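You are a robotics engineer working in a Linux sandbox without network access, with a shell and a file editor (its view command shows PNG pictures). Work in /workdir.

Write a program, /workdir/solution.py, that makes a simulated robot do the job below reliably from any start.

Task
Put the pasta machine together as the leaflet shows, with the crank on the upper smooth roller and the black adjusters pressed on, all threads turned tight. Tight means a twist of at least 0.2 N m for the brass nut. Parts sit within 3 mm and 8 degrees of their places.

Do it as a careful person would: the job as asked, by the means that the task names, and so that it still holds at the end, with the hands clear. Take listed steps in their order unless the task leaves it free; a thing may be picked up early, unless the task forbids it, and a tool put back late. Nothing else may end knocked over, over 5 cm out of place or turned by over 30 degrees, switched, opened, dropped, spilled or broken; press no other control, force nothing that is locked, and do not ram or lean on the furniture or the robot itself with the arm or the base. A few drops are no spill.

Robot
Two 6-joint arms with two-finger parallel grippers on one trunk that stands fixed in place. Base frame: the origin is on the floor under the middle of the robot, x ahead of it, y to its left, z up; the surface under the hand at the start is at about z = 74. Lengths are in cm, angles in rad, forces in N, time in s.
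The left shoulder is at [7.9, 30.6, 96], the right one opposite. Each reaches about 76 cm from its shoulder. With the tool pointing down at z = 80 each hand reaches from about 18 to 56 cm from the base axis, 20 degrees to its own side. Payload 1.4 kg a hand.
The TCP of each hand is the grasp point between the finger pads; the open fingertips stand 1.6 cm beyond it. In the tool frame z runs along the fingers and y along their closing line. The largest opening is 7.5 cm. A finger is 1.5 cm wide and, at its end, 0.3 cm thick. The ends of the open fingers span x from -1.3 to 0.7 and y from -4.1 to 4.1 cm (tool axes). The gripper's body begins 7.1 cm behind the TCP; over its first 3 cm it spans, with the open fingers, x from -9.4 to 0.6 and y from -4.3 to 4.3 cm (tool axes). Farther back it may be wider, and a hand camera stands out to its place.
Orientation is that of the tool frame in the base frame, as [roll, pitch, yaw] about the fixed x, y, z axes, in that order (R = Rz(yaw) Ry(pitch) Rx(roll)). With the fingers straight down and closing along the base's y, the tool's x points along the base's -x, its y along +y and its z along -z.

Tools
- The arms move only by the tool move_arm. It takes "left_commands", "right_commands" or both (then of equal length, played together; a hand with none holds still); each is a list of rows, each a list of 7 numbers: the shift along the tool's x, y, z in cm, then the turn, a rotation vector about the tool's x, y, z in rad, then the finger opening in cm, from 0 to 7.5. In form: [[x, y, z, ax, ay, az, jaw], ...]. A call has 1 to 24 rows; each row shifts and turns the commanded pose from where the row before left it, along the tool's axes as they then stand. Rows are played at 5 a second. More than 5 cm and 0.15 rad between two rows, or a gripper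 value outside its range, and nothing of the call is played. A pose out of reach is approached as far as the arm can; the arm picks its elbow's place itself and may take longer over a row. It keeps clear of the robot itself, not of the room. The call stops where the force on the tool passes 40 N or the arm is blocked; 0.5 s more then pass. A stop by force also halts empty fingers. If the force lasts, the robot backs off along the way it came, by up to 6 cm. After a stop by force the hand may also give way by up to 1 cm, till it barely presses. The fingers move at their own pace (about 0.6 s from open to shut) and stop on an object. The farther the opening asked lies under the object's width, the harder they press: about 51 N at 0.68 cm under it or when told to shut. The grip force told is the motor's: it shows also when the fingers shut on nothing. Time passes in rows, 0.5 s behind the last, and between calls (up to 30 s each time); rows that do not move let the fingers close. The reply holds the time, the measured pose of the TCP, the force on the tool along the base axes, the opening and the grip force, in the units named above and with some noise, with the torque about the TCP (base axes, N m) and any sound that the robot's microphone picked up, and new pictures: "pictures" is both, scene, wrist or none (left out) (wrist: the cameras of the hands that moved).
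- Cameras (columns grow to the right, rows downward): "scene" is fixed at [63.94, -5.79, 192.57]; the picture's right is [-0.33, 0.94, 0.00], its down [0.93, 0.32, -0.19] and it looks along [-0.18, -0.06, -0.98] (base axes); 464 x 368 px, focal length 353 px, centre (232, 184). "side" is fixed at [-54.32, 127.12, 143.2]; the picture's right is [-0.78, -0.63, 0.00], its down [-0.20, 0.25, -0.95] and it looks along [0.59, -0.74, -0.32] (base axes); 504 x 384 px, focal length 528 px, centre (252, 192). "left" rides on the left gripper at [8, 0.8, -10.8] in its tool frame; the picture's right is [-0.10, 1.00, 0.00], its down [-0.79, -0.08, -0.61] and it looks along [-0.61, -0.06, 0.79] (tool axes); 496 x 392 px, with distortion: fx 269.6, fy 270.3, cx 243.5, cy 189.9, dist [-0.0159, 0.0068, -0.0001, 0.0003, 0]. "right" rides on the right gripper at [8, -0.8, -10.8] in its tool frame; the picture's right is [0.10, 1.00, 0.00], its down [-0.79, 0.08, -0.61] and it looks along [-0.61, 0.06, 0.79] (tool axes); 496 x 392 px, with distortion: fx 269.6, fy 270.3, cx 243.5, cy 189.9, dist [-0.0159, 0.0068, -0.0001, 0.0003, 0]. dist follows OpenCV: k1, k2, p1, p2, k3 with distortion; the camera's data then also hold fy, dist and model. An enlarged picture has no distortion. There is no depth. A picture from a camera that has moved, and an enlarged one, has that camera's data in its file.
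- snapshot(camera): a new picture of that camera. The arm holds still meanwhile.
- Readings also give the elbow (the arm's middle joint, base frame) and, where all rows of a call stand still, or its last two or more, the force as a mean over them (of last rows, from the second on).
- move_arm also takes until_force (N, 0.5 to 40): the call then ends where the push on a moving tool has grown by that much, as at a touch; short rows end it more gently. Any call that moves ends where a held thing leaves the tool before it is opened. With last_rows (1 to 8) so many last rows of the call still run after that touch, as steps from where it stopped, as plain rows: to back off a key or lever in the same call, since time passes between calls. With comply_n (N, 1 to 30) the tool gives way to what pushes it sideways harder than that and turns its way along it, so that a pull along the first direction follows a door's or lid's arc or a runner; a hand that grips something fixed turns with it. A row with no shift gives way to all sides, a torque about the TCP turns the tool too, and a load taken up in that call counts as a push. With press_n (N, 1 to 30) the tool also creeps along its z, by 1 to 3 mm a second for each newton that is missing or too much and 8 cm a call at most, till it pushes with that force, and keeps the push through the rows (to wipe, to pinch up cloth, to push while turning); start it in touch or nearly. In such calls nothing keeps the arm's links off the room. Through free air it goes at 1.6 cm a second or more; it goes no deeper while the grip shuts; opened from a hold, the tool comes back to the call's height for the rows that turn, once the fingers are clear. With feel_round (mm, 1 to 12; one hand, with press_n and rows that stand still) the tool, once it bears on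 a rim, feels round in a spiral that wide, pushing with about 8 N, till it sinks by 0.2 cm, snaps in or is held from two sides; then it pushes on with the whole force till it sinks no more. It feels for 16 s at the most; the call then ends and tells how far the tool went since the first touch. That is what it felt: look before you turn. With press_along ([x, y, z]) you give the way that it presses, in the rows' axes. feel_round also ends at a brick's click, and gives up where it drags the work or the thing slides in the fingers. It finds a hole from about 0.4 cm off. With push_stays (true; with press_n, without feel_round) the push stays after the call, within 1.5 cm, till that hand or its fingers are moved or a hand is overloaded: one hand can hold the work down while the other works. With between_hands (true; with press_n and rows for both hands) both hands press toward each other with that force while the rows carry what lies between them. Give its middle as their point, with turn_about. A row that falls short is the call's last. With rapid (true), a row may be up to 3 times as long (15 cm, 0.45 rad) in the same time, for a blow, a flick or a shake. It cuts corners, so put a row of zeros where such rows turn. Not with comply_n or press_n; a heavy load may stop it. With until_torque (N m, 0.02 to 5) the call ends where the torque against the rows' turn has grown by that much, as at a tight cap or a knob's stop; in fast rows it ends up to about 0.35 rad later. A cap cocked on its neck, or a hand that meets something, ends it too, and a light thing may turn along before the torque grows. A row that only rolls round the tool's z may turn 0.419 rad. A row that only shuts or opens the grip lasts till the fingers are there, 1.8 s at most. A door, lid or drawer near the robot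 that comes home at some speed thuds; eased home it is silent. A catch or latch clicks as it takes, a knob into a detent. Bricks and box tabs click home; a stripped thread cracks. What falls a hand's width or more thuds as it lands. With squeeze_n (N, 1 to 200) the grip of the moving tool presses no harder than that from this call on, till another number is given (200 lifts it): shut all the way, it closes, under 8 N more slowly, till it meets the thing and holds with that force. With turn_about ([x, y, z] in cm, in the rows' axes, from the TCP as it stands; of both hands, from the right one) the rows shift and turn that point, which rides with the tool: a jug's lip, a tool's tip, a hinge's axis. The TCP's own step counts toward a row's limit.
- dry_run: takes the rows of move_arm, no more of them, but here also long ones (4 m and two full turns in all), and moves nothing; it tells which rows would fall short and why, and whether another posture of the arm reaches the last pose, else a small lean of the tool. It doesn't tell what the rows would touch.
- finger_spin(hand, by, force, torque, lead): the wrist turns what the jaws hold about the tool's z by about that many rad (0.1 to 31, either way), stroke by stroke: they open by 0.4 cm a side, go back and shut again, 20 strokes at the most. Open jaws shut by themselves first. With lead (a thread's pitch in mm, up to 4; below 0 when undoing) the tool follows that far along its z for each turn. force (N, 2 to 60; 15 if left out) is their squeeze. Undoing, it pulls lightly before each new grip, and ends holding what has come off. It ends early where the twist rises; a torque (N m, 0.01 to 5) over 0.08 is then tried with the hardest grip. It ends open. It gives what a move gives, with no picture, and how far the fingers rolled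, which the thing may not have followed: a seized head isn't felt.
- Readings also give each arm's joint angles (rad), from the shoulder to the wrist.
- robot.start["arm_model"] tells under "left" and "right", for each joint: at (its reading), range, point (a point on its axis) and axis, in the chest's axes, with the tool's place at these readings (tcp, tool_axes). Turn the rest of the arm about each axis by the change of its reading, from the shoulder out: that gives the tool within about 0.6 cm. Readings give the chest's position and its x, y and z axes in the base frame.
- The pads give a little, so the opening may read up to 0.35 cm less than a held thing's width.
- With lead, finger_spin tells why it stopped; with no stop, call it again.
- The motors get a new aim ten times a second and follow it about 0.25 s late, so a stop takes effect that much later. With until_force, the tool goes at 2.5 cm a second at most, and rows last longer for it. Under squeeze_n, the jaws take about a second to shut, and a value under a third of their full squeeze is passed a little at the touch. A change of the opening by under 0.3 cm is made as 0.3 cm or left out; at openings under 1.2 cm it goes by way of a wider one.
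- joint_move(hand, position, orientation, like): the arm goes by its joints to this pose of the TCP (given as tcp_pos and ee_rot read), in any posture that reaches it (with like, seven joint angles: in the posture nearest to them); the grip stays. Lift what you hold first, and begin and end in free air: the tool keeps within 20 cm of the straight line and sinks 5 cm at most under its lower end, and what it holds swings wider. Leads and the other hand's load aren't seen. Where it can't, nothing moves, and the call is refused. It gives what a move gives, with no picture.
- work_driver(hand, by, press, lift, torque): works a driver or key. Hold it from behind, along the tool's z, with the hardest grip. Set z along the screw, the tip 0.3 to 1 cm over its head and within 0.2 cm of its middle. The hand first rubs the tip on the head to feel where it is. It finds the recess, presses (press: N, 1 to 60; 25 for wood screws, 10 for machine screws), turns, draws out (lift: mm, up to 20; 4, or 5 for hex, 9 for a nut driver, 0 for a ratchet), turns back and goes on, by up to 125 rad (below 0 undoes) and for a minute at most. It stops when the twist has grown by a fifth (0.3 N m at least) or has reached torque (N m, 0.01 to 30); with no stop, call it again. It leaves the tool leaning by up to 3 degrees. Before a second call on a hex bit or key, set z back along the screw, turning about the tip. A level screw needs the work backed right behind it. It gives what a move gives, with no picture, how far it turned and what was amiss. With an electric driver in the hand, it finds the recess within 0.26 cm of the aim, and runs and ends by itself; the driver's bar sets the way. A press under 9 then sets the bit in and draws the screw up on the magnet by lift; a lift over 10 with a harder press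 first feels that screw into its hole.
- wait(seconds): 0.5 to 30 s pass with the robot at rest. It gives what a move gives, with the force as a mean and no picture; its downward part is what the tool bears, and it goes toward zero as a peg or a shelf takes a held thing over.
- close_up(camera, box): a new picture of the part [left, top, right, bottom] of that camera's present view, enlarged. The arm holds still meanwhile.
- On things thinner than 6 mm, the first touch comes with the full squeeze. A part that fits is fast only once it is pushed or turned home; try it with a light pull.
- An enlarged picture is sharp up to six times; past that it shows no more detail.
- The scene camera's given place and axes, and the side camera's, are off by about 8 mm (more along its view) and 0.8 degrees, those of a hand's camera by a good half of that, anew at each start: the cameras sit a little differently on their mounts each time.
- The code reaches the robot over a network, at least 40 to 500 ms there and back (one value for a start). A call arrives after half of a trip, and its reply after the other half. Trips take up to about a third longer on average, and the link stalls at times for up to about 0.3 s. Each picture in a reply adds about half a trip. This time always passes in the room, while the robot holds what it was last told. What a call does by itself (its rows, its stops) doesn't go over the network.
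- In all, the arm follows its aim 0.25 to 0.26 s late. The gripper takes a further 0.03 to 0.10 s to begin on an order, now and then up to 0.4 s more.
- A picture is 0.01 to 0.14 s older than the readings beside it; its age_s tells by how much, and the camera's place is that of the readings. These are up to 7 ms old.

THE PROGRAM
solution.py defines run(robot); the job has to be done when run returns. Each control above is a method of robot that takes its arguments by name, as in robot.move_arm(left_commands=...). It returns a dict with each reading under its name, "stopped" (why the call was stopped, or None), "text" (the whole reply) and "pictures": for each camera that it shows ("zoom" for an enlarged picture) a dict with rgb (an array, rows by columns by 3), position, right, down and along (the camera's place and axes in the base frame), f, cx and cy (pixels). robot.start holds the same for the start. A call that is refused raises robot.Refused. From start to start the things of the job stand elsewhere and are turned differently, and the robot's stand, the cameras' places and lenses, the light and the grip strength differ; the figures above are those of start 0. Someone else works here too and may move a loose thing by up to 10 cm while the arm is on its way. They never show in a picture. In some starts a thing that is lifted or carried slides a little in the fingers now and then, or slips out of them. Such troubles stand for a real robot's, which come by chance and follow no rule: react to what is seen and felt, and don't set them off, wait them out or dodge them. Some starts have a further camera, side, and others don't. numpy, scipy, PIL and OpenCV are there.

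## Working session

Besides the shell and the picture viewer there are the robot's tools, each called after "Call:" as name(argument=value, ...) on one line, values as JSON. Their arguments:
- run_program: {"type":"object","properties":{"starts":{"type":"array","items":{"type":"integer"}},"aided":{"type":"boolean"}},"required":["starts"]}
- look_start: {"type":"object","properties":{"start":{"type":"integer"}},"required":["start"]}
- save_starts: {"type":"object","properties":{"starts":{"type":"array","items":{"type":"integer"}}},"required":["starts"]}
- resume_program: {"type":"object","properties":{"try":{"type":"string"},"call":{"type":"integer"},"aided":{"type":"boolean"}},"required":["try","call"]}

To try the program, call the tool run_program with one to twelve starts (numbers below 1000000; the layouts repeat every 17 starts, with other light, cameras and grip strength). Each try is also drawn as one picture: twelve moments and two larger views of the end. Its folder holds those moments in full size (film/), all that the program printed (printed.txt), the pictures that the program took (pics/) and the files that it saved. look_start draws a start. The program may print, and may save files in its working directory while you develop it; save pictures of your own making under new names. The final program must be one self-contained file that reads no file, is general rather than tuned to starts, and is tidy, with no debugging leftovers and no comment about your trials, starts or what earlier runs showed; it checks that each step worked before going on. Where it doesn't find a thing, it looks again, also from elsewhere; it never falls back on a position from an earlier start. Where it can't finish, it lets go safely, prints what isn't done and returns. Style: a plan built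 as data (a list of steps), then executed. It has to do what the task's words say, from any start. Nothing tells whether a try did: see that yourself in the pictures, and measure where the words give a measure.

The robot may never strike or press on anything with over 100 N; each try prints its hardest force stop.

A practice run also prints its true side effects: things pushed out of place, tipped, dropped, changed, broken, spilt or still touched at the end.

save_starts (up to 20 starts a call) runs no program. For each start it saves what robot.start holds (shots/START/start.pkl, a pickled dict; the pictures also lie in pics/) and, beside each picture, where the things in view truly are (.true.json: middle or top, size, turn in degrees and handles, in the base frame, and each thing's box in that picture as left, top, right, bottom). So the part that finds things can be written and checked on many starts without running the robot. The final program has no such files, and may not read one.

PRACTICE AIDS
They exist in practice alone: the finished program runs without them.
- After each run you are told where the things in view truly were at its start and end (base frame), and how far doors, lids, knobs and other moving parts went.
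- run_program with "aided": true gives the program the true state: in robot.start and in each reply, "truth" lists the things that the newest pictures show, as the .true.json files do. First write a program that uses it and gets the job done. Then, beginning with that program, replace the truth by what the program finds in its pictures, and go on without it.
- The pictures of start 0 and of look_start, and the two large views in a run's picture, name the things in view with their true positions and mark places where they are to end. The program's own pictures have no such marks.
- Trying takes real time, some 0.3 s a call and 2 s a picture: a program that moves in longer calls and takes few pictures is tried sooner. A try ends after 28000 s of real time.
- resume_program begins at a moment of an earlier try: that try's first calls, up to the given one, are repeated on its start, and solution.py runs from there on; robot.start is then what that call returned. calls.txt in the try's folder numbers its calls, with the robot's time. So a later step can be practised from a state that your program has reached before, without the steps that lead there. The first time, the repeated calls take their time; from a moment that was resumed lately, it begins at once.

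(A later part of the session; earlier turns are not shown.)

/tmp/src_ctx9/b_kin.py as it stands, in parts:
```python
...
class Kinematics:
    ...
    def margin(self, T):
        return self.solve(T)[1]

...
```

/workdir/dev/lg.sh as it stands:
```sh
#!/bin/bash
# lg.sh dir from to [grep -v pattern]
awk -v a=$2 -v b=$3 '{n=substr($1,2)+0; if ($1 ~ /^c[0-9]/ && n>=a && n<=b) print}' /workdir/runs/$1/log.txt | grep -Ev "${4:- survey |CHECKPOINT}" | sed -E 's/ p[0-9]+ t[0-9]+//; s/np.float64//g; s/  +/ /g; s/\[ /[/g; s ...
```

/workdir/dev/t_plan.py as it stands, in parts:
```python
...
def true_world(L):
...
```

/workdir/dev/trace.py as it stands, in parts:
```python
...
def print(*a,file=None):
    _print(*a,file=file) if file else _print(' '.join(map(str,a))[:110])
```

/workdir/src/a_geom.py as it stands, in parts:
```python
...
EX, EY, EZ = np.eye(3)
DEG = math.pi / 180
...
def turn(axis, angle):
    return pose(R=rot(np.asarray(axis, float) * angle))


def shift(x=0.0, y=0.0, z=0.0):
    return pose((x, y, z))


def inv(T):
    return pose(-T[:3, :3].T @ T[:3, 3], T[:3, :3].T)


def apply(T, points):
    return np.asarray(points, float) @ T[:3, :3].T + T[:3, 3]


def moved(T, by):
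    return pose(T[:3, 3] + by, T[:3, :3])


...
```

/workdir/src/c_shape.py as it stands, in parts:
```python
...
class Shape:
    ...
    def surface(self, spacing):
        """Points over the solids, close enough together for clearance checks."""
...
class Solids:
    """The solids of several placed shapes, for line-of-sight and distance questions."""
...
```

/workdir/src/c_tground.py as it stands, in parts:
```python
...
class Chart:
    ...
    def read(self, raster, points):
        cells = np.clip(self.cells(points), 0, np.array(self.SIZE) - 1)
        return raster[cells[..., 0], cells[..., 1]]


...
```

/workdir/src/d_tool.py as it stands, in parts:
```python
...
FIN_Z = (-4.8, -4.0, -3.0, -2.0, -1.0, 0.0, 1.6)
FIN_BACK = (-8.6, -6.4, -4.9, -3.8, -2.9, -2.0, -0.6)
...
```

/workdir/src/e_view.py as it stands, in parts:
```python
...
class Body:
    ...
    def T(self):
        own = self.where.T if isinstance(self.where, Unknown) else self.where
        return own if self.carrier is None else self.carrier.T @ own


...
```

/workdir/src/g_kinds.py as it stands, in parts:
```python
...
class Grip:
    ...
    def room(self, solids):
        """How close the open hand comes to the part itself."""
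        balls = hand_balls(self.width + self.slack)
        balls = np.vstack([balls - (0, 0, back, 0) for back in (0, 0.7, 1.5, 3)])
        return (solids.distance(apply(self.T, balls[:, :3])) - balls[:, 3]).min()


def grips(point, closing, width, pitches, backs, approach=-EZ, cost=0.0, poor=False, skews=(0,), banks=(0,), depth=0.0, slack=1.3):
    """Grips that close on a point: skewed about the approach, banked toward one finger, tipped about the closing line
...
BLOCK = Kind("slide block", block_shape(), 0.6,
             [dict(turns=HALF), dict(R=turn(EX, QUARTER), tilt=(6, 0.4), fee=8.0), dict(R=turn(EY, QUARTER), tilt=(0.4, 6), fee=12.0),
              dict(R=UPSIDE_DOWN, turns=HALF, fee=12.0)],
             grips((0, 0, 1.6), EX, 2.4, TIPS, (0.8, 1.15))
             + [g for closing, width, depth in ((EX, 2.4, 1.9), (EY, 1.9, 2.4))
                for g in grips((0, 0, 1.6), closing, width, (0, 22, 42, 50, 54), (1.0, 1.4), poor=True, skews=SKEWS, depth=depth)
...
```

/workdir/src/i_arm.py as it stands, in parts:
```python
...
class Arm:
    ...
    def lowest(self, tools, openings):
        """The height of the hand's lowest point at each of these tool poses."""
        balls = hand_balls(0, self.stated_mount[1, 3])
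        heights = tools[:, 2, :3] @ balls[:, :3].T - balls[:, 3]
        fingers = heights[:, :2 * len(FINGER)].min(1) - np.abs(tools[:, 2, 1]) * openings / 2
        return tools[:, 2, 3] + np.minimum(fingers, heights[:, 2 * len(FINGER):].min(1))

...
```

View /tmp/m.jpg

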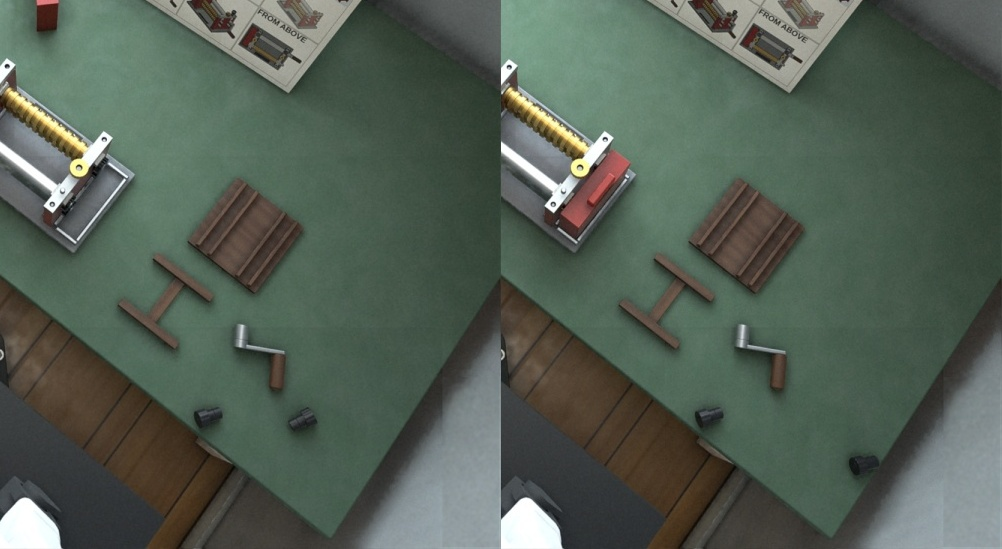

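```bash
cd /workdir; sed -n 1,32p src/c_shape.py; sed -n 79,107p src/c_shape.py; grep -n "tint" src/d_parts.py | cut -c1-220; sed -n 56,68p src/d_parts.py
```

```text
# ---------------------------------------------------------------- shapes: solids and the edges a camera sees

TABLE, STEEL, WHITE, BLACK, BRASS, RED, WOOD = range(7)
AXIS_FRAME = [np.roll(np.eye(3), -(k + 1), axis=1) for k in range(3)]


class Shape:
    """A rigid body as boxes and cylinders (for hiding and clearance) and sampled edges (for matching)."""

    def __init__(self, spacing=0.2):
        self.spacing = spacing
        self.solid_list, self.edge_list, self.cones, self.spot_list = [], [], [], []

    def tint(self, paint, x=0.0, y=0.0, z=0.0):
        """A grid of points at which pictures show this paint."""
        grid = np.stack(np.meshgrid(x, y, z, paint), -1).reshape(-1, 4)
        self.spot_list.append(grid.astype(float))
        return self

    def block(self, x, y, z):
        low, high = np.array([x, y, z], float).T
        self.solid_list.append((pose((low + high) / 2), np.abs(high - low) / 2, False))
        return self

    def line(self, a, b, n1, n2, count=None, soft=False):
        """An edge between faces with these normals; a soft (rounded) one shows only against the background."""
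        a, b = np.array(a, float), np.array(b, float)
        count = count or max(1, round(np.linalg.norm(b - a) / self.spacing))
        s = (np.arange(count)[:, None] + 0.5) / count
        rest = np.tile(np.concatenate([unit(b - a), unit(n1), unit(n2), [soft]]), (count, 1))
        self.edge_list.append(np.hstack([a + s * (b - a), rest]))
        return self
    def finish(self):
        self.edges = np.vstack(self.edge_list) if self.edge_list else np.zeros((0, 13))
        spots = np.vstack(self.spot_list or [np.zeros((0, 4))])
        self.spots, self.paints = spots[:, :3], spots[:, 3].astype(int)
        self.frames = np.array([s[0] for s in self.solid_list])
        self.halves = np.array([s[1] for s in self.solid_list])
        self.round = np.array([s[2] for s in self.solid_list])
        ring = np.arange(12) * math.pi / 6
        corners = np.array([(x, y, z) for x in (-1, 1) for y in (-1, 1) for z in (-1, 1)])
        barrel = np.array([(math.cos(a), math.sin(a), z) for a in ring for z in (-1, 1)])
        self.hulls = [apply(T, (barrel if is_round else corners) * half) for T, half, is_round in self.solid_list]
        self.corners = np.vstack(self.hulls)
        self.centre = (self.corners.min(0) + self.corners.max(0)) / 2
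        self.radius = float(np.linalg.norm(self.corners - self.centre, axis=1).max())
        self.outline, self.skin = self.surface(1.5), self.surface(min(0.5, self.radius / 4))
        return self

    def surface(self, spacing):
        """Points over the solids, close enough together for clearance checks."""
        points = []
        for T, half, is_round in self.solid_list:
            grid = np.stack(np.meshgrid(*(np.linspace(-1, 1, 1 + min(20, math.ceil(2 * h / spacing))) for h in half)), -1).reshape(-1, 3)
            grid = grid[np.abs(grid).max(1) == 1]
            if is_round:
                grid[:, :2] /= np.maximum(1, np.hypot(grid[:, :1], grid[:, 1:2]))
            points.append(apply(T, grid * half))
        points = np.vstack(points)
        return points[np.unique(np.round(points / (0.6 * spacing)), axis=0, return_index=True)[1]]

15:    return s.tint(STEEL, (-11.5, -6, -2, 2, 6), (-4, 0, 6.5), plate).finish()
28:    return s.tint(RED, 0, (-5, -1.8, 1.8, 5), (3, 6, 9)).finish()
38:    s.tint(BRASS if ribbed else STEEL, (-6, -3.6, -1.2, 1.2, 3.6, 6), (-0.4, 0.4)).tint(STEEL, (-8.3, 8.5, 10))
39:    return s.tint(BLACK, -9.7, (-0.7, 0, 0.7), (-0.5, 0.5)).finish()
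53:    return s.tint(WHITE, (-0.8, 0, 0.8), (-0.3, 0.3), tall).finish()
66:    return s.tint(STEEL, (-0.3, 0.3), (-4.6, -3, -1.3, 1.3, 2.5, 4.6), 0.9).finish()
71:    return s.hole(2, (0, 0), tall, bore).hole(2, (0, 0), 0, bore, -1).tint(BRASS, (-0.6, 0.6), (-0.6, 0.6), 1.5).finish()
82:    return s.box((grip_a, grip_b), (-grip_y, grip_y), (tall, top)).tint(RED, -1.4, (-5, 0, 5), (2, 5)).tint(RED, (-1, 1), (-5, 0, 5), 8.8).finish()
88:    return s.tint(BLACK, 0, 0, (0.4, 1.2)).tint(BLACK, (-0.5, 0.5), (-0.5, 0.5), 2.8).finish()
95:    s.tint(STEEL, (0.6, 1.6, 2.6)).tint(STEEL, 2.95, 0, (-2, -4)).tint(WOOD, (4, 5.5, 7), 0, -throw)
106:    return s.tint(WOOD, (-8.4, -4, 4, 8.4), (-6.5, 0, 6.5), 1).finish()
113:    return s.tint(WOOD, (-5.7, -1, 1, 5.7), (-5, 0, 5), floor).finish()
119:    return s.tint(WOOD, (-4, -2, 0, 2, 4), (-4.2, 4.2), 1).tint(WOOD, 0, (-2, 0, 2), 0.5).finish()
def with_pin(s):
    """Adds the top bar's pin for the adjuster."""
    return s.rod(2, (0, 3.5), 1.18, 2.17, 0.33, (False, True))


def bar_shape(wide=0.785, long=6.58, low=0.02, thick=1.18, bore=0.43, eye=5.7, eye_r=0.35):
    """Origin under the middle hole; the adjuster's pin stands toward +y."""
    s = with_pin(Shape(0.12).box((-wide, wide), (-long, long), (low, thick)))
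    for y, radius in ((-eye, eye_r), (0, bore), (eye, eye_r)):
        s.hole(2, (0, y), thick, radius).hole(2, (0, y), 0, radius, -1)
    return s.tint(STEEL, (-0.3, 0.3), (-4.6, -3, -1.3, 1.3, 2.5, 4.6), 0.9).finish()
```

```bash
cd /workdir; cat src/k_motion.py
```

```text
# ---------------------------------------------------------------- moving about without touching anything

def clearance(world, arm, tools, opening, solids, carried=None):
    """For each tool pose the least distance from arm, hand and carried points to table, things and the other arm."""
    tools = np.reshape(tools, (-1, 4, 4))
    centres, radii = arm.balls(tools, opening)
    own = np.inf
    if carried is not None:
        points = carried @ tools[:, :3, :3].transpose(0, 2, 1) + tools[:, None, :3, 3]
        own = np.linalg.norm(points[:, :, None] - centres[:, None, radii == LINK_RADIUS][:, :, :5], axis=3).min((1, 2)) - LINK_RADIUS - 1
        centres, radii = np.concatenate([centres, points], 1), np.concatenate([radii, np.full(len(carried), 0.3)])
    right, left = world.sides
    room = np.minimum.reduce([centres[..., 2] - world.level, centres[..., 1] - right, left - centres[..., 1]]) - radii
    small = radii < 2
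    for chosen, within in ((small, 4.5), (~small, 8.0)):
        points = centres[:, chosen].reshape(-1, 3)
        distance = solids.distance(points, within).reshape(len(tools), -1) - radii[chosen]
        room[:, chosen] = np.minimum(room[:, chosen], distance)
    return np.minimum(room.min(1), own)


def arm_room(arm, tools):
    other = arm.partner
    mine, radii = arm.balls(tools, arm.width)
    theirs, sizes = other.balls(other.tool, other.width)
    a, b = radii > 1.1, sizes > 1.1
    apart = np.linalg.norm(mine[:, a, None] - theirs[0, b], axis=3) - radii[a, None] - sizes[b]
    return apart.min((1, 2))


def joint_path(arm, corners, pace=1.0):
    """Joint angles row by row along straight pieces, gentle at both ends."""
    dense = np.vstack([np.linspace(a, b, 12, endpoint=False) for a, b in zip(corners, corners[1:])] + [corners[-1]])
    poses = [arm.kin.forward(q) for q in dense]
    rows = np.cumsum([0] + [max(d / 3.6, a / 0.125, 1e-9) for d, a in map(gap, poses, poses[1:])]) / pace
    ease = np.array([0.25, 0.85])
    marks = np.concatenate([ease, np.linspace(0.85, rows[-1] - 0.85, math.ceil(rows[-1] - 1.7) + 1)[1:-1], rows[-1] - ease[::-1], rows[-1:]]) \
        if rows[-1] > 2.2 else rows[-1] * np.array([0.15, 0.5, 0.85, 1])
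    return np.stack([np.interp(marks, rows, column) for column in dense.T], 1)


def route(world, arm, goal, opening, inland=None):
    """Corners in joint space of a way to the goal that keeps clear of everything, or None.

    With inland, a held part stays that far inside the table's edge, or as far as it is at the ends of the way."""
    start, end = arm.q, arm.kin.solve(goal)[0][0]
    solids = world.obstacles()
    carried = apply(arm.grasp, arm.held.shape.outline) if arm.held else None
    room = lambda tools: np.minimum(clearance(world, arm, tools, opening, solids, carried), arm_room(arm, tools) - 2)
    ends = np.array([arm.tool, goal])
    slack = room(ends) - 0.25
    depth = lambda tools: world.inland((tools @ arm.grasp @ pose(arm.held.shape.centre))[:, :3, 3]).min()
    inland = inland and min(inland, depth(ends) - 1.5)

    def drawn_off(q, back, height):
        T = arm.kin.forward(q) @ shift(z=-back)
        straight, margin, _ = arm.kin.solve(np.array([moved(T, (0, 0, height)), T]))
        if margin[0] > 0.03 or margin[1] < 0:
            return np.clip(straight[0], *arm.kin.limits.T)
        return straight[1] - np.eye(6)[1] * height / max(30.0, np.linalg.norm(T[:2, 3] - arm.kin.root[:2]))

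    def is_clear(a, b, gain=0.08):
        """Whether a straight piece has room, which has to grow by gain with the distance from the way's ends."""
        length = np.abs(b - a) @ (50, 50, 40, 25, 20, 10)
        fine = np.array([d / length for d in (0.35, 0.7, 1.1, 1.6, 2.8, 4.5) if d < length / 2])
        shares = np.concatenate([np.linspace(0, 1, min(2 + int(length / 2), 45)), fine, 1 - fine])
        tools = np.array([arm.kin.forward(a + s * (b - a)) for s in shares])
        away = np.linalg.norm(tools[:, None, :3, 3] - ends[:, :3, 3], axis=2)
        return (inland is None or depth(tools) > inland) and (room(tools) >= np.minimum(2.0, (slack + gain * away).min(1))).all()

    def ways_out(q):
        """Lists of corners that lead from an end of the way into open air, each with its length."""
        ways = []
        for back in (0, 3, 7):
            way = [q, drawn_off(q, back, 0)][:1 + bool(back)]
            if len(way) == 1 or is_clear(*way):
                ways.append((1.5 * back, way))
                for height in (4, 8, 13, 19, 26):
                    way = way + [drawn_off(q, back, height)]
                    if not is_clear(*way[-2:]):
                        break
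                    ways.append((1.5 * back + height, way))
        return ways

    if is_clear(start, end, 0.4):
        return [start, end]
    pairs = sorted(itertools.product(ways_out(start), ways_out(end)), key=lambda pair: pair[0][0] + pair[1][0])
    for gain, ((_, out), (_, back)) in itertools.product((0.4, 0.08), pairs[:25] + pairs[25::5]):
        if is_clear(out[-1], back[-1], gain):
            return out + back[::-1]
    middle = arm.kin.solve(tool_pose(arm.kin.root + ((36, 0, 6) if inland else (26, 0, 8)), 0, 0.3))[0][0]
    halves = []
    for q in (start, end):
        via = np.concatenate([q[:1], middle[1:]])
        halves.append(next((way + [via] for _, way in sorted(ways_out(q), key=lambda item: item[0]) if is_clear(way[-1], via)), None))
    return halves[0] + halves[1][::-1] if all(halves) and is_clear(halves[0][-1], halves[1][-1]) else None


def travel(world, arm, goal, opening=None, rest=1):
    """Takes the hand to a pose through free air; the other arm makes way if it has to."""
    opening = arm.jaw if opening is None else opening
    wide = arm.width if arm.held else max(opening, arm.width)
    steady(world, arm)
    find_way = lambda: arm.held and route(world, arm, goal, wide, 9.0) or route(world, arm, goal, wide)
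    corners = find_way() if arm_room(arm, goal)[0] > 4 or is_parked(arm.partner) else None
    if corners is None and not is_parked(arm.partner):
        park(world, arm.partner)
        corners = find_way()
    if corners is None:
        world.letdowns.append((arm, goal))
    arm.jaw = float(min(opening, WIDEST))
    go_along(world, arm, corners, rest)


class NoWay(Trouble):
    """No route keeps clear of everything."""


def go_along(world, arm, corners, rest=1):
    if corners is None:
        raise NoWay(f"the {arm.hand} arm finds no free way")
    arrived = arm.follow(joint_path(arm, corners), rest=rest)
    check_hold(world, arm)
    if not arrived:
        raise Trouble(f"the {arm.hand} arm was stopped on its way")
    steady(world, arm)


def steady(world, arm):
    """Gives an arm whose commanded pose is in doubt a known one, if it has room for that."""
    carried = apply(arm.grasp, arm.held.shape.outline) if arm.held else None
    if (arm.adrift or arm.calls > 16) and clearance(world, arm, arm.tool, arm.width, world.obstacles(), carried)[0] > 1.2:
        arm.anchor()
        check_hold(world, arm)


def parking_poses(arm):
    """Poses with the hand drawn in high beside its shoulder."""
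    outward = -arm.kin.side
    places = ((0.2, 18), (0.7, 18), (-0.5, 18), (-1.0, 16), (-1.45, 15))
    return [tool_pose(arm.kin.root + (radius * math.cos(a), outward * radius * math.sin(a), 4), outward * a, 0.1) for a, radius in places]


def is_parked(arm):
    return gap(arm.tool, parking_poses(arm)[0])[0] < 3


def park(world, arm):
    if not is_parked(arm):
        steady(world, arm)
        go_along(world, arm, route(world, arm, parking_poses(arm)[0], arm.width))


def clear_the_view(world, unseen):
    """Parks both arms where they hide least from the scene camera, above all of what is unseen; gives what they hide."""
    view = world.expected_view()
    weight = (world.work_area(view) & ~world.work_area(view, 22)) * (1 + 20 * unseen)
    for arm in world.arms.values():
        poses = parking_poses(arm)
        hidden = [(world.arm_mask(view, [(arm, T)]) * weight).sum() + 30 * k for k, T in enumerate(poses)]
        travel(world, arm, poses[np.argmin(hidden + 1e9 * (arm_room(arm, np.array(poses)) < 8))])
    return world.arm_mask(view, [(arm, arm.tool) for arm in world.arms.values()])


def viewing_poses(world, arm, target, count, near=20, far=36):
    """Random tool poses, well clear of everything, from which the hand's camera sees the target."""
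    random = np.random.default_rng(int(arm.reply["time"]))
    sight, tools = arm.mount[:3, :3] @ unit((0, -0.3, 1)), []
    towards = math.atan2(*(target - arm.kin.root)[1::-1])
    for _ in range(count):
        R = tool_pose((0, 0, 0), towards + random.uniform(-1.7, 1.7), random.uniform(-0.7, 0.9), random.uniform(-0.7, 0.7))[:3, :3]
        if (R @ sight)[2] < -0.5:
            tools.append(pose(target - random.uniform(near, far) * R @ sight - R @ arm.mount[:3, 3], R))
    tools = np.array(tools)
    q, margin, _ = arm.kin.solve(tools)
    tools = tools[(margin > 0.15) & (np.abs(q[:, 4] - QUARTER) < 1.0) & (tools[:, 2, 3] > world.level + 14)]
    return tools[np.minimum(clearance(world, arm, tools, arm.width, world.obstacles()), arm_room(arm, tools) - 3) > 2.9] if len(tools) else tools


def look_at_machine(world, arm):
    """Places the machine by a picture of a hand's camera, or else of the scene's."""
    border = 1.0 + 3 * world.calibration.doubt(arm) if arm else 8.0
    return world.sight_machine(arm, world.close_up(arm, apply(world.machine, BASE.shape.corners), border))


def confirm_machine(world, arm):
    if not look_at_machine(world, arm):
        raise Trouble("the machine is not where it was")


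def look_from_elsewhere(world, arm, points, but=()):
    """Takes the hand to a nearby pose from which its camera has a free view of some points from another side."""
    target, solids = points.mean(0), world.obstacles(but)
    tools = next((found for far in (26, 45) if len(found := viewing_poses(world, arm, target, 400, 16, far))), None)
    if tools is None:
        raise Trouble(f"the {arm.hand} hand finds no place to look from")
    eyes = (tools @ arm.mount)[:, :3, 3]
    sides = np.array([unit(eye - target) @ unit(arm.camera[:3, 3] - target) for eye in eyes])
    hidden = np.array([solids.hidden(eye, points) for eye in eyes])
    costs = np.abs(arm.kin.solve(tools)[0] - arm.q).max(1) + 3 * (sides > 0.9) - (eyes[:, 2] - target[2]) / 20 + 6 * hidden.mean(1)
    travel(world, arm, tools[costs.argmin()], rest=2)


def calibrate(world, arm, looks):
    """Looks at the machine from the poses that tell most about the arm's errors."""
    calibration = world.calibration
    park(world, arm.partner)
    tools = list(viewing_poses(world, arm, apply(world.machine, (-1.8, 0, 3)), 500))
    good = 0
    for _ in range(2 * looks):
        def worth(T):
            q = arm.kin.solve(T)[0][0]
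            rows = calibration.hand_rows(arm.hand, arm.kin, q, arm.kin.holding_torque(q), T @ arm.mount)
            return np.linalg.slogdet(calibration.expect(rows) + spread(0.05, 0.1))[1] - 0.5 * np.abs(q - arm.q).max()
        if good == looks or not tools:
            break
        travel(world, arm, tools.pop(int(np.argmax([worth(T) for T in tools]))), rest=2)
        good += look_at_machine(world, arm)
    if good < looks - 1:
        raise Trouble(f"the {arm.hand} hand's camera does not make out the machine")
```

```bash
cd /workdir/dev; cat > t_bite.py <<'E'
from t_plan import *
w=true_world(13); arm=w.arms['right']; root=arm.kin.root
def cloud(kind):
    P=kind.shape.surface(0.09); S=Solids([(kind.shape,np.eye(4))]); return P
def firm(P,T,width,d):
    L=apply(inv(T@shift(d[0],0,d[1])),P)
    L=L[(L[:,2]<1.55)&(L[:,0]<0.6)&(L[:,0]>np.interp(L[:,2],FIN_Z,FIN_BACK)+.05)]
    if len(L)<5: return False
    a,b=L[L[:,1]>L[:,1].max()-.07],L[L[:,1]<L[:,1].min()+.07]
    span=np.ptp(L[:,1])
    if span<.55*width: return False
    return np.linalg.norm(a[::2,None,::2]-b[None,::2,::2],axis=2).min()<span*math.tan(22*DEG)
def tol(P,T,width):
    best=-1
    for m in (0,.1,.2,.3,.4,.5):
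        if not all(firm(P,T,width,(m*math.cos(a),m*math.sin(a))) for a in np.arange(8)*math.pi/4): break
        best=m
    return best
rs=np.arange(60,78,.2)
def reach(G):
    best=0
    for yaw in range(0,360,6):
        Ts=np.array([moved(turn(EZ,yaw*DEG)@G,(root[0]+r,root[1],74)) for r in rs]); ok=arm.kin.margin(Ts)>.02
        if ok.any(): best=max(best,rs[ok].max())
    return best
if __name__=='__main__':
  P=cloud(BLOCK); S=Solids([(BLOCK.shape,np.eye(4))])
  for closing,width,depth in ((EX,2.4,1.9),(EY,1.9,2.4)):
    for bank,pitch in ((0,54),(0,56),(10,56),(20,54),(20,56),(25,56),(31,54),(31,56)):
        row=[]
        for z in (1.15,1.3,1.45,1.6,1.75):
          for back in (.6,.8,1.0,1.2,1.4):
            g=grips((0,0,z),closing,width,(pitch,),(back,),poor=True,banks=(bank,),depth=depth)[0]
            low=arm.lowest(g.T[None],np.array([g.width+g.slack]))[0]
            if low>.08 and g.room(S)>-.1: row.append((tol(P,g.T,width),round(reach(g.T),1),z,back,round(low,2)))
        front=[r for r in row if not any(o[0]>=r[0] and o[1]>=r[1] and o[:2]!=r[:2] for o in row)]
        print(width,bank,pitch,' '.join('t%.1f r%.1f(z%.2f b%.1f l%.2f)'%r for r in sorted(front)[::-1][:4]),flush=True)
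E
python3 t_bite.py
```

```text
2.4 0 54 t0.5 r71.0(z1.75 b1.4 l1.08) t0.5 r71.0(z1.60 b1.4 l0.93) t0.5 r71.0(z1.45 b1.4 l0.78) t0.5 r71.0(z1.30 b1.4 l0.63)
2.4 0 56 t0.5 r71.6(z1.75 b1.4 l0.53) t0.5 r71.6(z1.60 b1.4 l0.38) t0.5 r71.6(z1.45 b1.4 l0.23) t0.5 r71.6(z1.30 b1.4 l0.08)
2.4 10 56 t0.5 r71.8(z1.75 b1.4 l0.66) t0.5 r71.8(z1.60 b1.4 l0.51) t0.5 r71.8(z1.45 b1.4 l0.36) t0.5 r71.8(z1.30 b1.4 l0.21)
2.4 20 54 t0.5 r72.0(z1.75 b1.4 l0.59) t0.5 r72.0(z1.60 b1.4 l0.44) t0.5 r72.0(z1.45 b1.4 l0.29) t0.5 r72.0(z1.30 b1.4 l0.14)
2.4 20 56 t0.5 r72.6(z1.75 b1.4 l0.58) t0.5 r72.6(z1.60 b1.4 l0.43) t0.5 r72.6(z1.45 b1.4 l0.28) t0.5 r72.6(z1.30 b1.4 l0.13)
2.4 25 56 t0.5 r73.0(z1.75 b1.4 l0.45) t0.5 r73.0(z1.60 b1.4 l0.30) t0.5 r73.0(z1.45 b1.4 l0.15)
2.4 31 54 t0.5 r73.2(z1.75 b1.4 l0.32) t0.5 r73.2(z1.60 b1.4 l0.17)
2.4 31 56 t0.5 r73.6(z1.75 b1.4 l0.31) t0.5 r73.6(z1.60 b1.4 l0.16)
1.9 0 54 t0.5 r71.0(z1.75 b1.4 l1.08) t0.5 r71.0(z1.60 b1.4 l0.93) t0.5 r71.0(z1.45 b1.4 l0.78) t0.5 r71.0(z1.30 b1.4 l0.63)
1.9 0 56 t0.5 r71.6(z1.75 b1.4 l0.53) t0.5 r71.6(z1.60 b1.4 l0.38) t0.5 r71.6(z1.45 b1.4 l0.23) t0.5 r71.6(z1.30 b1.4 l0.08)
1.9 10 56 t0.5 r71.8(z1.75 b1.4 l0.66) t0.5 r71.8(z1.60 b1.4 l0.51) t0.5 r71.8(z1.45 b1.4 l0.36) t0.5 r71.8(z1.30 b1.4 l0.21)
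1.9 20 54 t0.5 r72.0(z1.45 b1.4 l0.37) t0.5 r72.0(z1.30 b1.4 l0.22)
1.9 20 56 t0.5 r72.6(z1.60 b1.4 l0.52) t0.5 r72.6(z1.45 b1.4 l0.37) t0.5 r72.6(z1.30 b1.4 l0.22)
1.9 25 56 t0.5 r73.0(z1.45 b1.4 l0.26)
1.9 31 54 t0.3 r73.2(z1.60 b1.4 l0.30) t0.3 r73.2(z1.45 b1.4 l0.15)
1.9 31 56 t0.4 r73.6(z1.60 b1.4 l0.29) t0.4 r73.6(z1.45 b1.4 l0.14)
```

```bash
cd /workdir/dev; python3 - <<'E'
s=open('t_bite.py').read()
s=s.replace("""    if span<.55*width: return False
""","""    c=np.argmax(np.abs(T[:2,1]))
    if min(np.abs(apply(T@shift(d[0],0,d[1]),k)[:,c]).max() for k in (a,b))<width/2-.06: return False
""")
s=s.replace("sorted(front)[::-1][:4]","sorted(front)[::-1][:3]").replace("(0,.1,.2,.3,.4,.5)","(0,.1,.2,.3,.4,.5,.6,.7)")
s=s.replace("((0,54),(0,56),(10,56),(20,54),(20,56),(25,56),(31,54),(31,56))","((0,54),(0,56),(12,56),(20,56),(25,56),(31,56))")
s=s.replace("        print(width","        g=grips((0,0,1.75 if bank else 1.6),closing,width,(54,),(1.4,),poor=True,banks=(bank,),depth=depth)[0]\n        print('now',tol(P,g.T,width),width")
open('t_bite.py','w').write(s)
E
python3 t_bite.py
```

```text
now 0.7 2.4 0 54 t0.7 r71.0(z1.75 b1.4 l1.08) t0.7 r71.0(z1.60 b1.4 l0.93) t0.7 r71.0(z1.45 b1.4 l0.78)
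now 0.7 2.4 0 56 t0.7 r71.6(z1.75 b1.4 l0.53) t0.7 r71.6(z1.60 b1.4 l0.38) t0.7 r71.6(z1.45 b1.4 l0.23)
now 0.4 2.4 12 56 t0.7 r72.0(z1.45 b1.4 l0.39) t0.7 r72.0(z1.30 b1.4 l0.24) t0.7 r72.0(z1.15 b1.4 l0.09)
now 0.2 2.4 20 56 t0.7 r72.6(z1.30 b1.4 l0.13)
now 0.2 2.4 25 56 t0.5 r72.6(z1.60 b1.0 l0.10) t0.4 r73.0(z1.45 b1.4 l0.15)
now 0 2.4 31 56 t0.2 r73.6(z1.60 b1.4 l0.16)
now 0.4 1.9 0 54 t0.7 r71.0(z1.15 b1.4 l0.48)
now 0.4 1.9 0 56 t0.7 r71.4(z1.45 b1.2 l0.12) t0.6 r71.6(z1.30 b1.4 l0.08)
now 0.1 1.9 12 56 t0.6 r72.0(z1.15 b1.4 l0.09)
now 0 1.9 20 56 t0.4 r72.6(z1.30 b1.4 l0.22)
now -1 1.9 25 56 t0.2 r73.0(z1.45 b1.4 l0.26) t0.2 r73.0(z1.30 b1.4 l0.11)
now -1 1.9 31 56 t0.1 r73.6(z1.45 b1.4 l0.14)
```

```bash
cd /workdir; cat src/m_thread.py; bash dev/lg.sh 050_start96 1318 1640 " survey |CHECKPOINT| sight |rivals|approach|scan" | cut -c1-130 | awk 'NR%1==0' | head -75
```

```text
# ---------------------------------------------------------------- turning the nuts

PITCH, STROKE = 0.125, 3.3
NUT_GRIP = next(g for g in NUT.grips if g.T[2, 2] < -0.999)


class Screwing:
    """A hand over a nut that sits on its thread; angles count clockwise from above."""

    OPEN, LIGHT, TIGHT = 3.7, 2.1, 0.3

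    def __init__(self, world, arm, nut, height):
        self.world, self.arm, self.nut, self.height, self.free = world, arm, nut, height, []
        angles, span = np.arange(0, 4 * math.pi, 0.05), round(STROKE / 0.05) + 1
        margins = arm.kin.margin(np.array([self.tool(angle) for angle in angles]))
        least = [margins[k:k + span].min() for k in range(len(angles) // 2)]
        self.first, self.margin = angles[np.argmax(least)], max(least)
        self.last = self.first + STROKE

    def tool(self, angle):
        return self.world.machine @ self.nut.seat @ shift(z=self.height) @ turn(EZ, -angle) @ NUT_GRIP.T

    @property
    def angle(self):
        middle = self.first + STROKE / 2
        return middle + wrap(-heading(inv(self.world.machine @ self.nut.seat) @ self.arm.tool @ inv(NUT_GRIP.T)) - middle)

    @property
    def twist(self):
        return self.arm.reply[self.arm.hand + "_moment"][2]

    def swing(self, start, end, **options):
        count = max(2, math.ceil(abs(end - start) / 0.144))
        tools = np.array([self.tool(angle) for angle in np.linspace(start, end, count + 1)[1:]])
        if not self.arm.follow(list(self.arm.kin.solve(tools)[0]), **options):
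            raise Trouble("the hand was stopped at a nut")

    def drive(self, start, end):
        self.height = max(0.0, self.height - PITCH * (end - start) / (2 * math.pi))
        self.swing(start, end, free=False, force=(0, 0, -1.5))
        trace("  drive %.2f h %.2f" % (end, self.height), self.twist, "%.3f" % (self.arm.aim - self.arm.read)[5], self.arm.reply[self.arm.hand + "_wrist_force"], self.arm.reply[self.arm.hand + "_finger_force"], self.arm.width,
              self.world.machine[:3, :3].T @ self.arm.miss(self.tool(end)))

    def regrip(self, angle, opening, look=True):
        """Opens the fingers, turns them back, measures the nut's height and closes them again."""
        arm = self.arm
        if arm.jaw != self.OPEN:
            arm.grip(self.OPEN)
            if np.linalg.norm(arm.miss(self.tool(self.angle))) > 0.35:
                arm.reach(self.tool(self.angle), 0.25, tries=2)
            self.swing(self.angle, angle)
        if look or gap(arm.tool, self.tool(angle))[0] > 0.5 or abs(self.angle - angle) > 0.06:
            if not self.world.sight_machine(arm, self.world.close_up(arm, apply(self.world.machine @ self.nut.seat, (0, 0, -2)), 8.0)):
                confirm_machine(self.world, arm)
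            height, support = measure(self.world, arm, self.nut, EZ, [self.height])
            self.height = max(0.0, height) if support > 0.45 else self.height
        if np.linalg.norm(arm.miss(self.tool(angle))) > 0.15:
            arm.reach(self.tool(angle), 0.15, tries=2)
        if np.linalg.norm(arm.miss(self.tool(angle))) > 0.5:
            raise Trouble("the hand does not settle over the nut")
        arm.grip(opening)
        if not 1.6 < arm.width < 2.9:
            raise Trouble("the fingers do not find the nut")

    def run_down(self):
        """Turns the nut with a light grip till it meets the bar; gives the twist that the free nut takes."""
        for count in range(24):
            self.regrip(self.first, self.LIGHT, count % 3 == 0 or self.height < 0.25)
            angles = np.linspace(self.first, self.last, 2 if self.height > 0.17 else 8)
            for start, end in zip(angles, angles[1:]):
                self.drive(start, end)
                if self.height < 0.1 and self.twist > np.median(self.free or [0.05]) + 0.11:
                    return
                self.free.append(self.twist)
        raise Trouble("a nut does not run down its thread")

    def tighten(self):
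        """Runs the nut down and turns it on with the hardest grip; gives the twist that it then takes beyond friction."""
        self.run_down()
        angle, free = self.first + 1.0, np.median(self.free or [0.05])
        self.arm.relax()
        self.regrip(angle, 0.0)
        for _ in range(8):
            self.drive(angle, angle + 0.12)
            angle += 0.12
            if self.twist > free + self.TIGHT:
                break
        trace("tight", self.twist, free)
        return self.twist - free


def tighten(world, seat):
    """Screws a nut that sits on its rod down to the bar and tight."""
    nut = world.filled[seat]
    arms = sorted(world.arms.values(), key=lambda arm: np.linalg.norm(arm.tool[:3, 3] - apply(world.machine, seat.T[:3, 3])) > 10)
    options = [Screwing(world, arm, nut, seat.rest) for arm in arms]
    screwing = options[0] if options[0].margin > 0.1 else max(options, key=lambda option: option.margin)
    if screwing.margin < 0:
        raise Trouble(f"no hand can turn {seat.name}")
    arm = use(world, screwing.arm)
    travel(world, arm, screwing.tool(screwing.first) @ shift(z=-3.0), Screwing.OPEN, rest=2)
    confirm_machine(world, arm)
    screwing.height = max(0.0, height_in(world, arm, seat, (seat.rest, 0.0, *seat.gates)))
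    if gap(arm.tool, screwing.tool(screwing.first))[0] > 5:
        travel(world, arm, screwing.tool(screwing.first) @ shift(z=-3.0), rest=2)
    arm.reach(screwing.tool(screwing.first), 0.15, tries=2)
    twist = screwing.tighten()
    let_go(world, arm, Screwing.OPEN)
    world.calibration.loosen(0.3, 1.5)
    confirm_machine(world, arm)
    if height_in(world, arm, seat, (0.0, seat.rest)) > 0.25 or twist < 0.24:
        raise Trouble(f"{seat.name} is not tight")
c1318 move -.5299999999999999 [.02 -.03 0.] .0 -> [-0. -.02 .69] [-.32 .02 -.06] [-.1, -1.8, 10.0]
c1322 measure brass nut support .88 seen 164 [.01 -0. .63] [-.04 .12 0.]
c1322 STEP tighten the brass nut at the crank end
c1327 measure brass nut support .91 seen 168 [-0. .02 .39] [-.2 .06 0.]
c1331 measure brass nut support .86 seen 177 [0. .02 .35] [-.3 .13 0.]
c1335 drive 8.90 h .28 .05 -.028 [2.1, -1.7, 2.8] 21.5 2.4 [.12 -.03 -.09]
c1341 drive 8.90 h .22 .04 -.025 [1.0, -.3, 1.9] 27.8 2.4 [.16 -.02 .08]
c1346 measure brass nut support .85 seen 176 [0. .02 .21] [-.28 .13 0.]
c1351 drive 8.90 h .15 .02 -.025 [.4, -1.1, .1] 22.4 2.37 [.09 .01 -.21]
c1356 measure brass nut support .83 seen 177 [0. .02 .14] [-.28 .13 -0.]
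c1359 drive 6.07 h .13 .06 -.024 [-2.5, -.5, 1.2] 20.8 2.37 [.01 -.06 .02]
c1360 drive 6.54 h .12 .02 -.024 [-.7, .1, 1.1] 20.9 2.37 [.04 -.03 .02]
c1361 drive 7.01 h .12 .06 -.018 [-2.4, .4, .6] 20.7 2.37 [.03 -.02 .02]
c1362 drive 7.49 h .11 .06 -.018 [-2.9, .9, 1.4] 21.5 2.37 [.03 -0. .01]
c1363 drive 7.96 h .10 .05 -.021 [.8, -.7, -.2] 21.1 2.37 [.07 .03 -.02]
c1364 drive 8.43 h .09 .05 -.021 [.7, -.9, 2.3] 21.4 2.37 [.06 .04 -.04]
c1365 drive 8.90 h .08 .07 -.023 [.4, -1.5, 2.3] 20.9 2.37 [.07 0. -.04]
c1370 measure brass nut support .86 seen 175 [-0. .01 .08] [-.1 .05 -0.]
c1372 drive 6.07 h .07 .11 -.027 [-1.0, -.3, .3] 27.4 2.4 [.03 .04 .05]
c1373 drive 6.54 h .06 .0 -.017 [-2.1, .2, .6] 27.4 2.4 [-.01 .05 .05]
c1374 drive 7.01 h .05 .04 -.026 [-1.6, 1.1, .3] 26.4 2.4 [.07 .08 .03]
c1375 drive 7.49 h .04 .04 -.018 [-1.5, .7, 1.1] 27.1 2.4 [.1 .14 .03]
c1376 drive 7.96 h .03 .08 -.021 [.8, -1.1, -.5] 27.0 2.4 [.07 .13 .03]
c1377 drive 8.43 h .02 .05 -.018 [2.1, -2.2, 2.8] 27.3 2.4 [.08 .11 -.01]
c1378 drive 8.90 h .01 .04 -.027 [.9, -.2, 1.9] 26.9 2.4 [.1 .1 -0.]
c1383 measure brass nut support .87 seen 175 [0. .01 .02] [-.07 .11 -0.]
c1387 drive 6.07 h .01 .03 -.026 [-1.3, -.4, 1.1] 22.1 2.4 [.06 -.04 -.09]
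c1388 drive 6.54 h .00 .04 -.020 [-3.3, 1.0, 1.1] 22.1 2.4 [.02 -.01 -.11]
c1389 drive 7.01 h .00 .04 -.026 [-3.6, 2.7, 1.3] 21.5 2.4 [.07 .03 -.08]
c1390 drive 7.49 h .00 .01 -.022 [-2.5, 1.2, 1.4] 21.8 2.4 [.03 .07 -.07]
c1391 drive 7.96 h .00 .04 -.024 [3.4, -2.4, 2.8] 22.3 2.4 [-.02 .11 -.08]
c1392 drive 8.43 h .00 .07 -.024 [2.0, -.1, 2.2] 22.2 2.4 [-0. .11 -.05]
c1393 drive 8.90 h .00 .09 -.025 [3.4, -1.5, 2.3] 22.4 2.4 [-.03 .12 -.08]
c1398 measure brass nut support .84 seen 177 [0. .01 .04] [-.12 .11 0.]
c1402 drive 6.07 h .03 .06 -.029 [-2.1, .8, 1.8] 21.7 2.37 [-.02 .05 .07]
c1403 drive 6.54 h .02 .06 -.036 [-1.4, .1, .3] 21.9 2.37 [.04 .06 .06]
c1404 drive 7.01 h .01 .09 -.029 [-1.0, 1.1, 2.7] 21.5 2.37 [-.01 .11 .07]
c1405 drive 7.49 h .00 .09 -.025 [-1.1, 1.7, 1.9] 22.1 2.37 [.07 .11 .05]
c1406 drive 7.96 h .00 .17 -.036 [1.8, -.8, 1.1] 21.8 2.37 [.03 .11 .06]
c1411 measure brass nut support .91 seen 180 [-0. -.01 .3] [.29 -.01 -0.]
c1413 drive 6.72 h .30 .2 -.030 [-3.6, 1.7, .8] 57.1 2.37 [-0. .05 .11]
c1414 drive 6.84 h .30 .16 -.029 [-2.3, .8, 2.5] 56.6 2.37 [-0. .03 .1]
c1415 drive 6.96 h .29 .14 -.029 [-3.0, 2.0, .2] 56.8 2.37 [-.01 .03 .1]
c1416 drive 7.08 h .29 .15 -.029 [-2.7, .8, .0] 57.0 2.37 [-.02 -0. .08]
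c1417 drive 7.20 h .29 .15 -.030 [-4.0, 1.6, .7] 57.3 2.37 [-.04 .07 .11]
c1418 drive 7.32 h .29 .23 -.034 [-.4, -.1, 2.6] 56.8 2.37 [.02 .11 .08]
c1419 drive 7.44 h .29 .27 -.036 [-1.9, 1.1, .1] 56.7 2.37 [-.04 .04 .09]
c1420 drive 7.56 h .28 .25 -.039 [-3.4, 1.8, 1.6] 57.4 2.37 [-.02 .06 .08]
c1420 tight .25 .05
c1425 measure brass nut support .92 seen 164 [.02 -.02 .12] [.51 .38 -0.]
c1425 TROUBLE the brass nut at the crank end is not tight 
c1442 STEP tighten the brass nut at the crank end
c1447 measure brass nut support .94 seen 162 [-.01 .01 .18] [-.03 .06 0.]
c1451 measure brass nut support .87 seen 175 [-0. .01 .12] [-.01 .03 -0.]
c1453 drive 6.07 h .11 .15 -.039 [-2.5, .1, .6] 22.1 2.37 [-.07 .03 .08]
c1454 drive 6.54 h .10 .11 -.037 [-1.9, -.1, .3] 21.8 2.37 [-.05 .05 .08]
c1455 drive 7.01 h .09 .25 -.041 [-2.4, .4, .3] 21.8 2.37 [-.02 .06 .08]
c1460 measure brass nut support .90 seen 177 [-0. -.01 .26] [.24 .06 0.]
c1463 drive 6.72 h .26 .24 -.043 [-3.5, .8, .1] 57.3 2.37 [.09 -.16 -.06]
c1464 drive 6.84 h .26 .21 -.043 [-2.2, .5, -.6] 57.1 2.37 [.06 -.2 -.05]
c1465 drive 6.96 h .26 .25 -.039 [-3.2, 1.0, .6] 57.5 2.37 [.02 -.14 -.06]
c1466 drive 7.08 h .25 .17 -.036 [-2.6, 1.2, .7] 57.1 2.37 [.01 -.15 -.05]
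c1467 drive 7.20 h .25 .14 -.034 [-2.7, .1, .8] 56.8 2.37 [-.06 -.15 -.06]
c1468 drive 7.32 h .25 .18 -.038 [-1.1, 1.0, 1.7] 56.8 2.37 [-.07 -.15 -.05]
c1469 drive 7.44 h .25 .23 -.043 [-4.1, .2, 1.4] 57.3 2.37 [-.1 -.14 -.04]
c1470 drive 7.56 h .25 .3 -.042 [4.0, -2.6, 1.0] 56.9 2.37 [-.1 -.09 -.06]
c1470 tight .3 .13
c1475 measure brass nut support .90 seen 166 [.02 -.02 .07] [.52 .38 -0.]
c1475 TROUBLE the brass nut at the crank end is not tight 
c1503 STEP tighten the brass nut at the crank end
c1507 measure brass nut support .93 seen 161 [-.01 -0. .19] [.21 0. -0.]
c1511 measure brass nut support .89 seen 175 [-0. 0. .12] [0. -.03 -0.]
c1513 drive 6.07 h .11 .29 -.048 [-1.5, .2, -.4] 19.8 2.37 [-.15 .08 .07]
c1514 drive 6.54 h .10 .3 -.055 [-1.6, 1.5, -.1] 20.5 2.37 [-.09 .12 .05]
c1515 drive 7.01 h .10 .2 -.040 [-2.4, .8, -.4] 22.5 2.4 [-.03 -.03 .08]
```

```bash
cd /workdir/dev; cat > t_q.py <<'E'
import glob,re,numpy as np
n=0
for f in sorted(glob.glob('../runs/0[345]*/log.txt')):
    L=open(f).read().split('\n')
    for k,l in enumerate(L):
        if ' rivals ' in l:
            R=np.array(eval(l.split('rivals ')[1])); kind=L[k+1].split('thing ')[-1].split(' score')[0]; n+=1
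            if R.ndim<2 or R.shape[1]<4 or 'roller' in kind: continue
            r,p,s=R[:,0],R[:,1],R[:,2]; w=lambda p:(.6+.4*p)*np.minimum(1,.55+p)
            sup=(r+.2*s)/w(p); q=np.maximum(p,np.clip((sup-.65)/.2,0,1)); r2=sup*w(q)-.2*s
            pick=lambda r:0 if len(r)==1 or r[1:].max()<r[0]+.1 else 1+r[1:].argmax()
            a,b=pick(r),pick(r2)
            if a!=b or r2[b]-r[a]>.1: print(f[8:19],l.split()[0],kind,'rest %d>%d'%(R[a,3],R[b,3]),'%.2f>%.2f'%(r[a],r2[b]),'sup %.2f p %.2f'%(sup[b],p[b]))
print(n)
E
python3 t_q.py
```

```text
041_start52 c283 side frame rest 0>0 0.69>0.83 sup 0.84 p 0.55
041_start53 c665 gear guard rest 0>0 0.75>0.86 sup 0.87 p 0.67
041_start55 c48 gear guard rest 0>0 0.79>0.90 sup 0.92 p 0.69
041_start55 c763 gear guard rest 0>0 0.73>0.85 sup 0.85 p 0.65
041_start56 c147 side frame rest 0>0 0.64>0.76 sup 0.82 p 0.46
041_start56 c821 gear guard rest 0>0 0.53>0.78 sup 0.82 p 0.33
043_start58 c786 adjuster rest 1>1 0.58>0.89 sup 0.89 p 0.34
043_start58 c896 crank rest 0>0 0.29>0.48 sup 0.72 p 0.11
043_start58 c915 crank rest 0>0 0.31>0.55 sup 0.74 p 0.12
043_start60 c270 side frame rest 1>1 0.55>0.87 sup 0.88 p 0.32
043_start61 c109 adjuster rest 0>0 0.46>0.81 sup 0.84 p 0.24
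043_start61 c183 side frame rest 0>0 0.74>0.89 sup 0.89 p 0.59
043_start62 c49 crank rest 0>0 0.27>0.67 sup 0.78 p 0.02
043_start62 c214 side frame rest 0>0 0.70>0.83 sup 0.84 p 0.58
044_start64 c130 side frame rest 0>0 0.79>0.89 sup 0.89 p 0.71
044_start66 c881 gear guard rest 0>0 0.77>0.90 sup 0.90 p 0.65
044_start68 c228 side frame rest 0>0 0.78>0.88 sup 0.88 p 0.71
044_start69 c442 top bar rest 0>0 0.67>0.84 sup 0.87 p 0.50
044_start69 c820 gear guard rest 0>0 0.53>0.68 sup 0.78 p 0.36
044_start69 c834 gear guard rest 0>0 0.52>0.74 sup 0.81 p 0.33
044_start69 c952 gear guard rest 0>0 0.46>0.70 sup 0.79 p 0.27
045_start70 c173 side frame rest 1>1 0.76>0.93 sup 0.93 p 0.55
045_start70 c313 side frame rest 0>0 0.65>0.75 sup 0.81 p 0.50
045_start70 c366 side frame rest 1>1 0.52>0.74 sup 0.81 p 0.33
045_start70 c444 side frame rest 1>1 0.55>0.85 sup 0.85 p 0.33
045_start70 c482 side frame rest 1>1 0.53>0.78 sup 0.82 p 0.33
045_start70 c522 side frame rest 1>1 0.56>0.87 sup 0.87 p 0.33
045_start73 c222 side frame rest 0>0 0.73>0.86 sup 0.86 p 0.62
045_start73 c643 side frame rest 0>0 0.65>0.75 sup 0.81 p 0.50
045_start73 c709 side frame rest 0>0 0.63>0.74 sup 0.82 p 0.50
045_start74 c145 side frame rest 0>0 0.75>0.86 sup 0.86 p 0.67
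045_start75 c172 side frame rest 0>0 0.73>0.85 sup 0.85 p 0.64
046_start77 c811 slide block rest 3>3 0.72>0.89 sup 0.89 p 0.52
046_start77 c878 slide block rest 1>1 0.44>0.88 sup 0.88 p 0.19
046_start77 c942 top bar rest 0>0 0.81>0.93 sup 0.93 p 0.68
046_start78 c92 adjuster rest 0>0 0.53>0.81 sup 0.84 p 0.32
046_start78 c565 top bar rest 0>0 0.66>0.83 sup 0.86 p 0.51
046_start78 c569 top bar rest 0>0 0.69>0.86 sup 0.87 p 0.50
046_start78 c673 top bar rest 0>0 0.67>0.78 sup 0.84 p 0.60
046_start79 c504 top bar rest 4>4 0.54>0.71 sup 0.80 p 0.36
046_start79 c507 top bar rest 4>4 0.41>0.85 sup 0.85 p 0.17
046_start79 c568 top bar rest 0>2 0.42>0.92 sup 0.92 p 0.01
046_start79 c587 top bar rest 4>4 0.42>0.87 sup 0.87 p 0.17
046_start79 c821 top bar rest 0>3 0.89>0.86 sup 0.90 p 0.75
046_start79 c861 top bar rest 0>3 0.90>0.83 sup 0.88 p 0.72
046_start82 c111 side frame rest 0>0 0.71>0.84 sup 0.85 p 0.60
047_start80 c497 top bar rest 0>0 0.37>0.86 sup 0.88 p 0.13
047_start80 c525 top bar rest 0>0 0.70>0.87 sup 0.87 p 0.50
047_start80 c542 top bar rest 0>0 0.66>0.87 sup 0.87 p 0.43
047_start80 c1209 gear guard rest 0>0 0.74>0.85 sup 0.85 p 0.68
047_start84 c144 side frame rest 0>0 0.74>0.92 sup 0.92 p 0.50
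047_start86 c1223 gear guard rest 0>0 0.40>0.68 sup 0.78 p 0.20
047_start86 c1237 gear guard rest 0>0 0.62>0.80 sup 0.83 p 0.42
047_start86 c1416 gear guard rest 0>0 0.67>0.82 sup 0.84 p 0.50
048_start88 c756 gear guard rest 0>0 0.71>0.83 sup 0.84 p 0.61
048_start90 c142 side frame rest 0>0 0.74>0.85 sup 0.85 p 0.68
048_start90 c790 adjuster rest 1>1 0.73>0.87 sup 0.87 p 0.59
048_start91 c216 side frame rest 0>0 0.74>0.85 sup 0.85 p 0.67
048_start92 c825 adjuster rest 1>1 0.73>0.87 sup 0.87 p 0.59
050_start94 c446 top bar rest 0>0 0.78>0.92 sup 0.92 p 0.62
050_start94 c461 top bar rest 0>0 0.79>0.91 sup 0.91 p 0.68
050_start95 c80 adjuster rest 0>0 0.71>0.83 sup 0.84 p 0.61
050_start95 c1133 gear guard rest 0>0 0.80>0.92 sup 0.92 p 0.67
050_start96 c368 slide block rest 3>3 0.25>0.62 sup 0.76 p 0.00
050_start96 c646 slide block rest 0>3 0.56>0.89 sup 0.89 p 0.17
050_start96 c773 slide block rest 0>3 0.51>0.91 sup 0.91 p 0.00
050_start96 c858 top bar rest 1>1 0.56>0.69 sup 0.79 p 0.00
050_start96 c889 top bar rest 0>2 0.72>0.77 sup 0.82 p 0.00
050_start96 c985 top bar rest 3>0 0.76>0.90 sup 0.90 p 0.75
050_start96 c989 top bar rest 0>0 0.66>0.90 sup 0.90 p 0.41
050_start96 c1077 top bar rest 2>0 0.48>0.93 sup 0.93 p 0.03
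050_start97 c922 adjuster rest 1>1 0.43>0.64 sup 0.77 p 0.25
050_start97 c948 adjuster rest 1>1 0.36>0.70 sup 0.79 p 0.22
050_start99 c116 side frame rest 0>0 0.75>0.86 sup 0.86 p 0.67
1053
```

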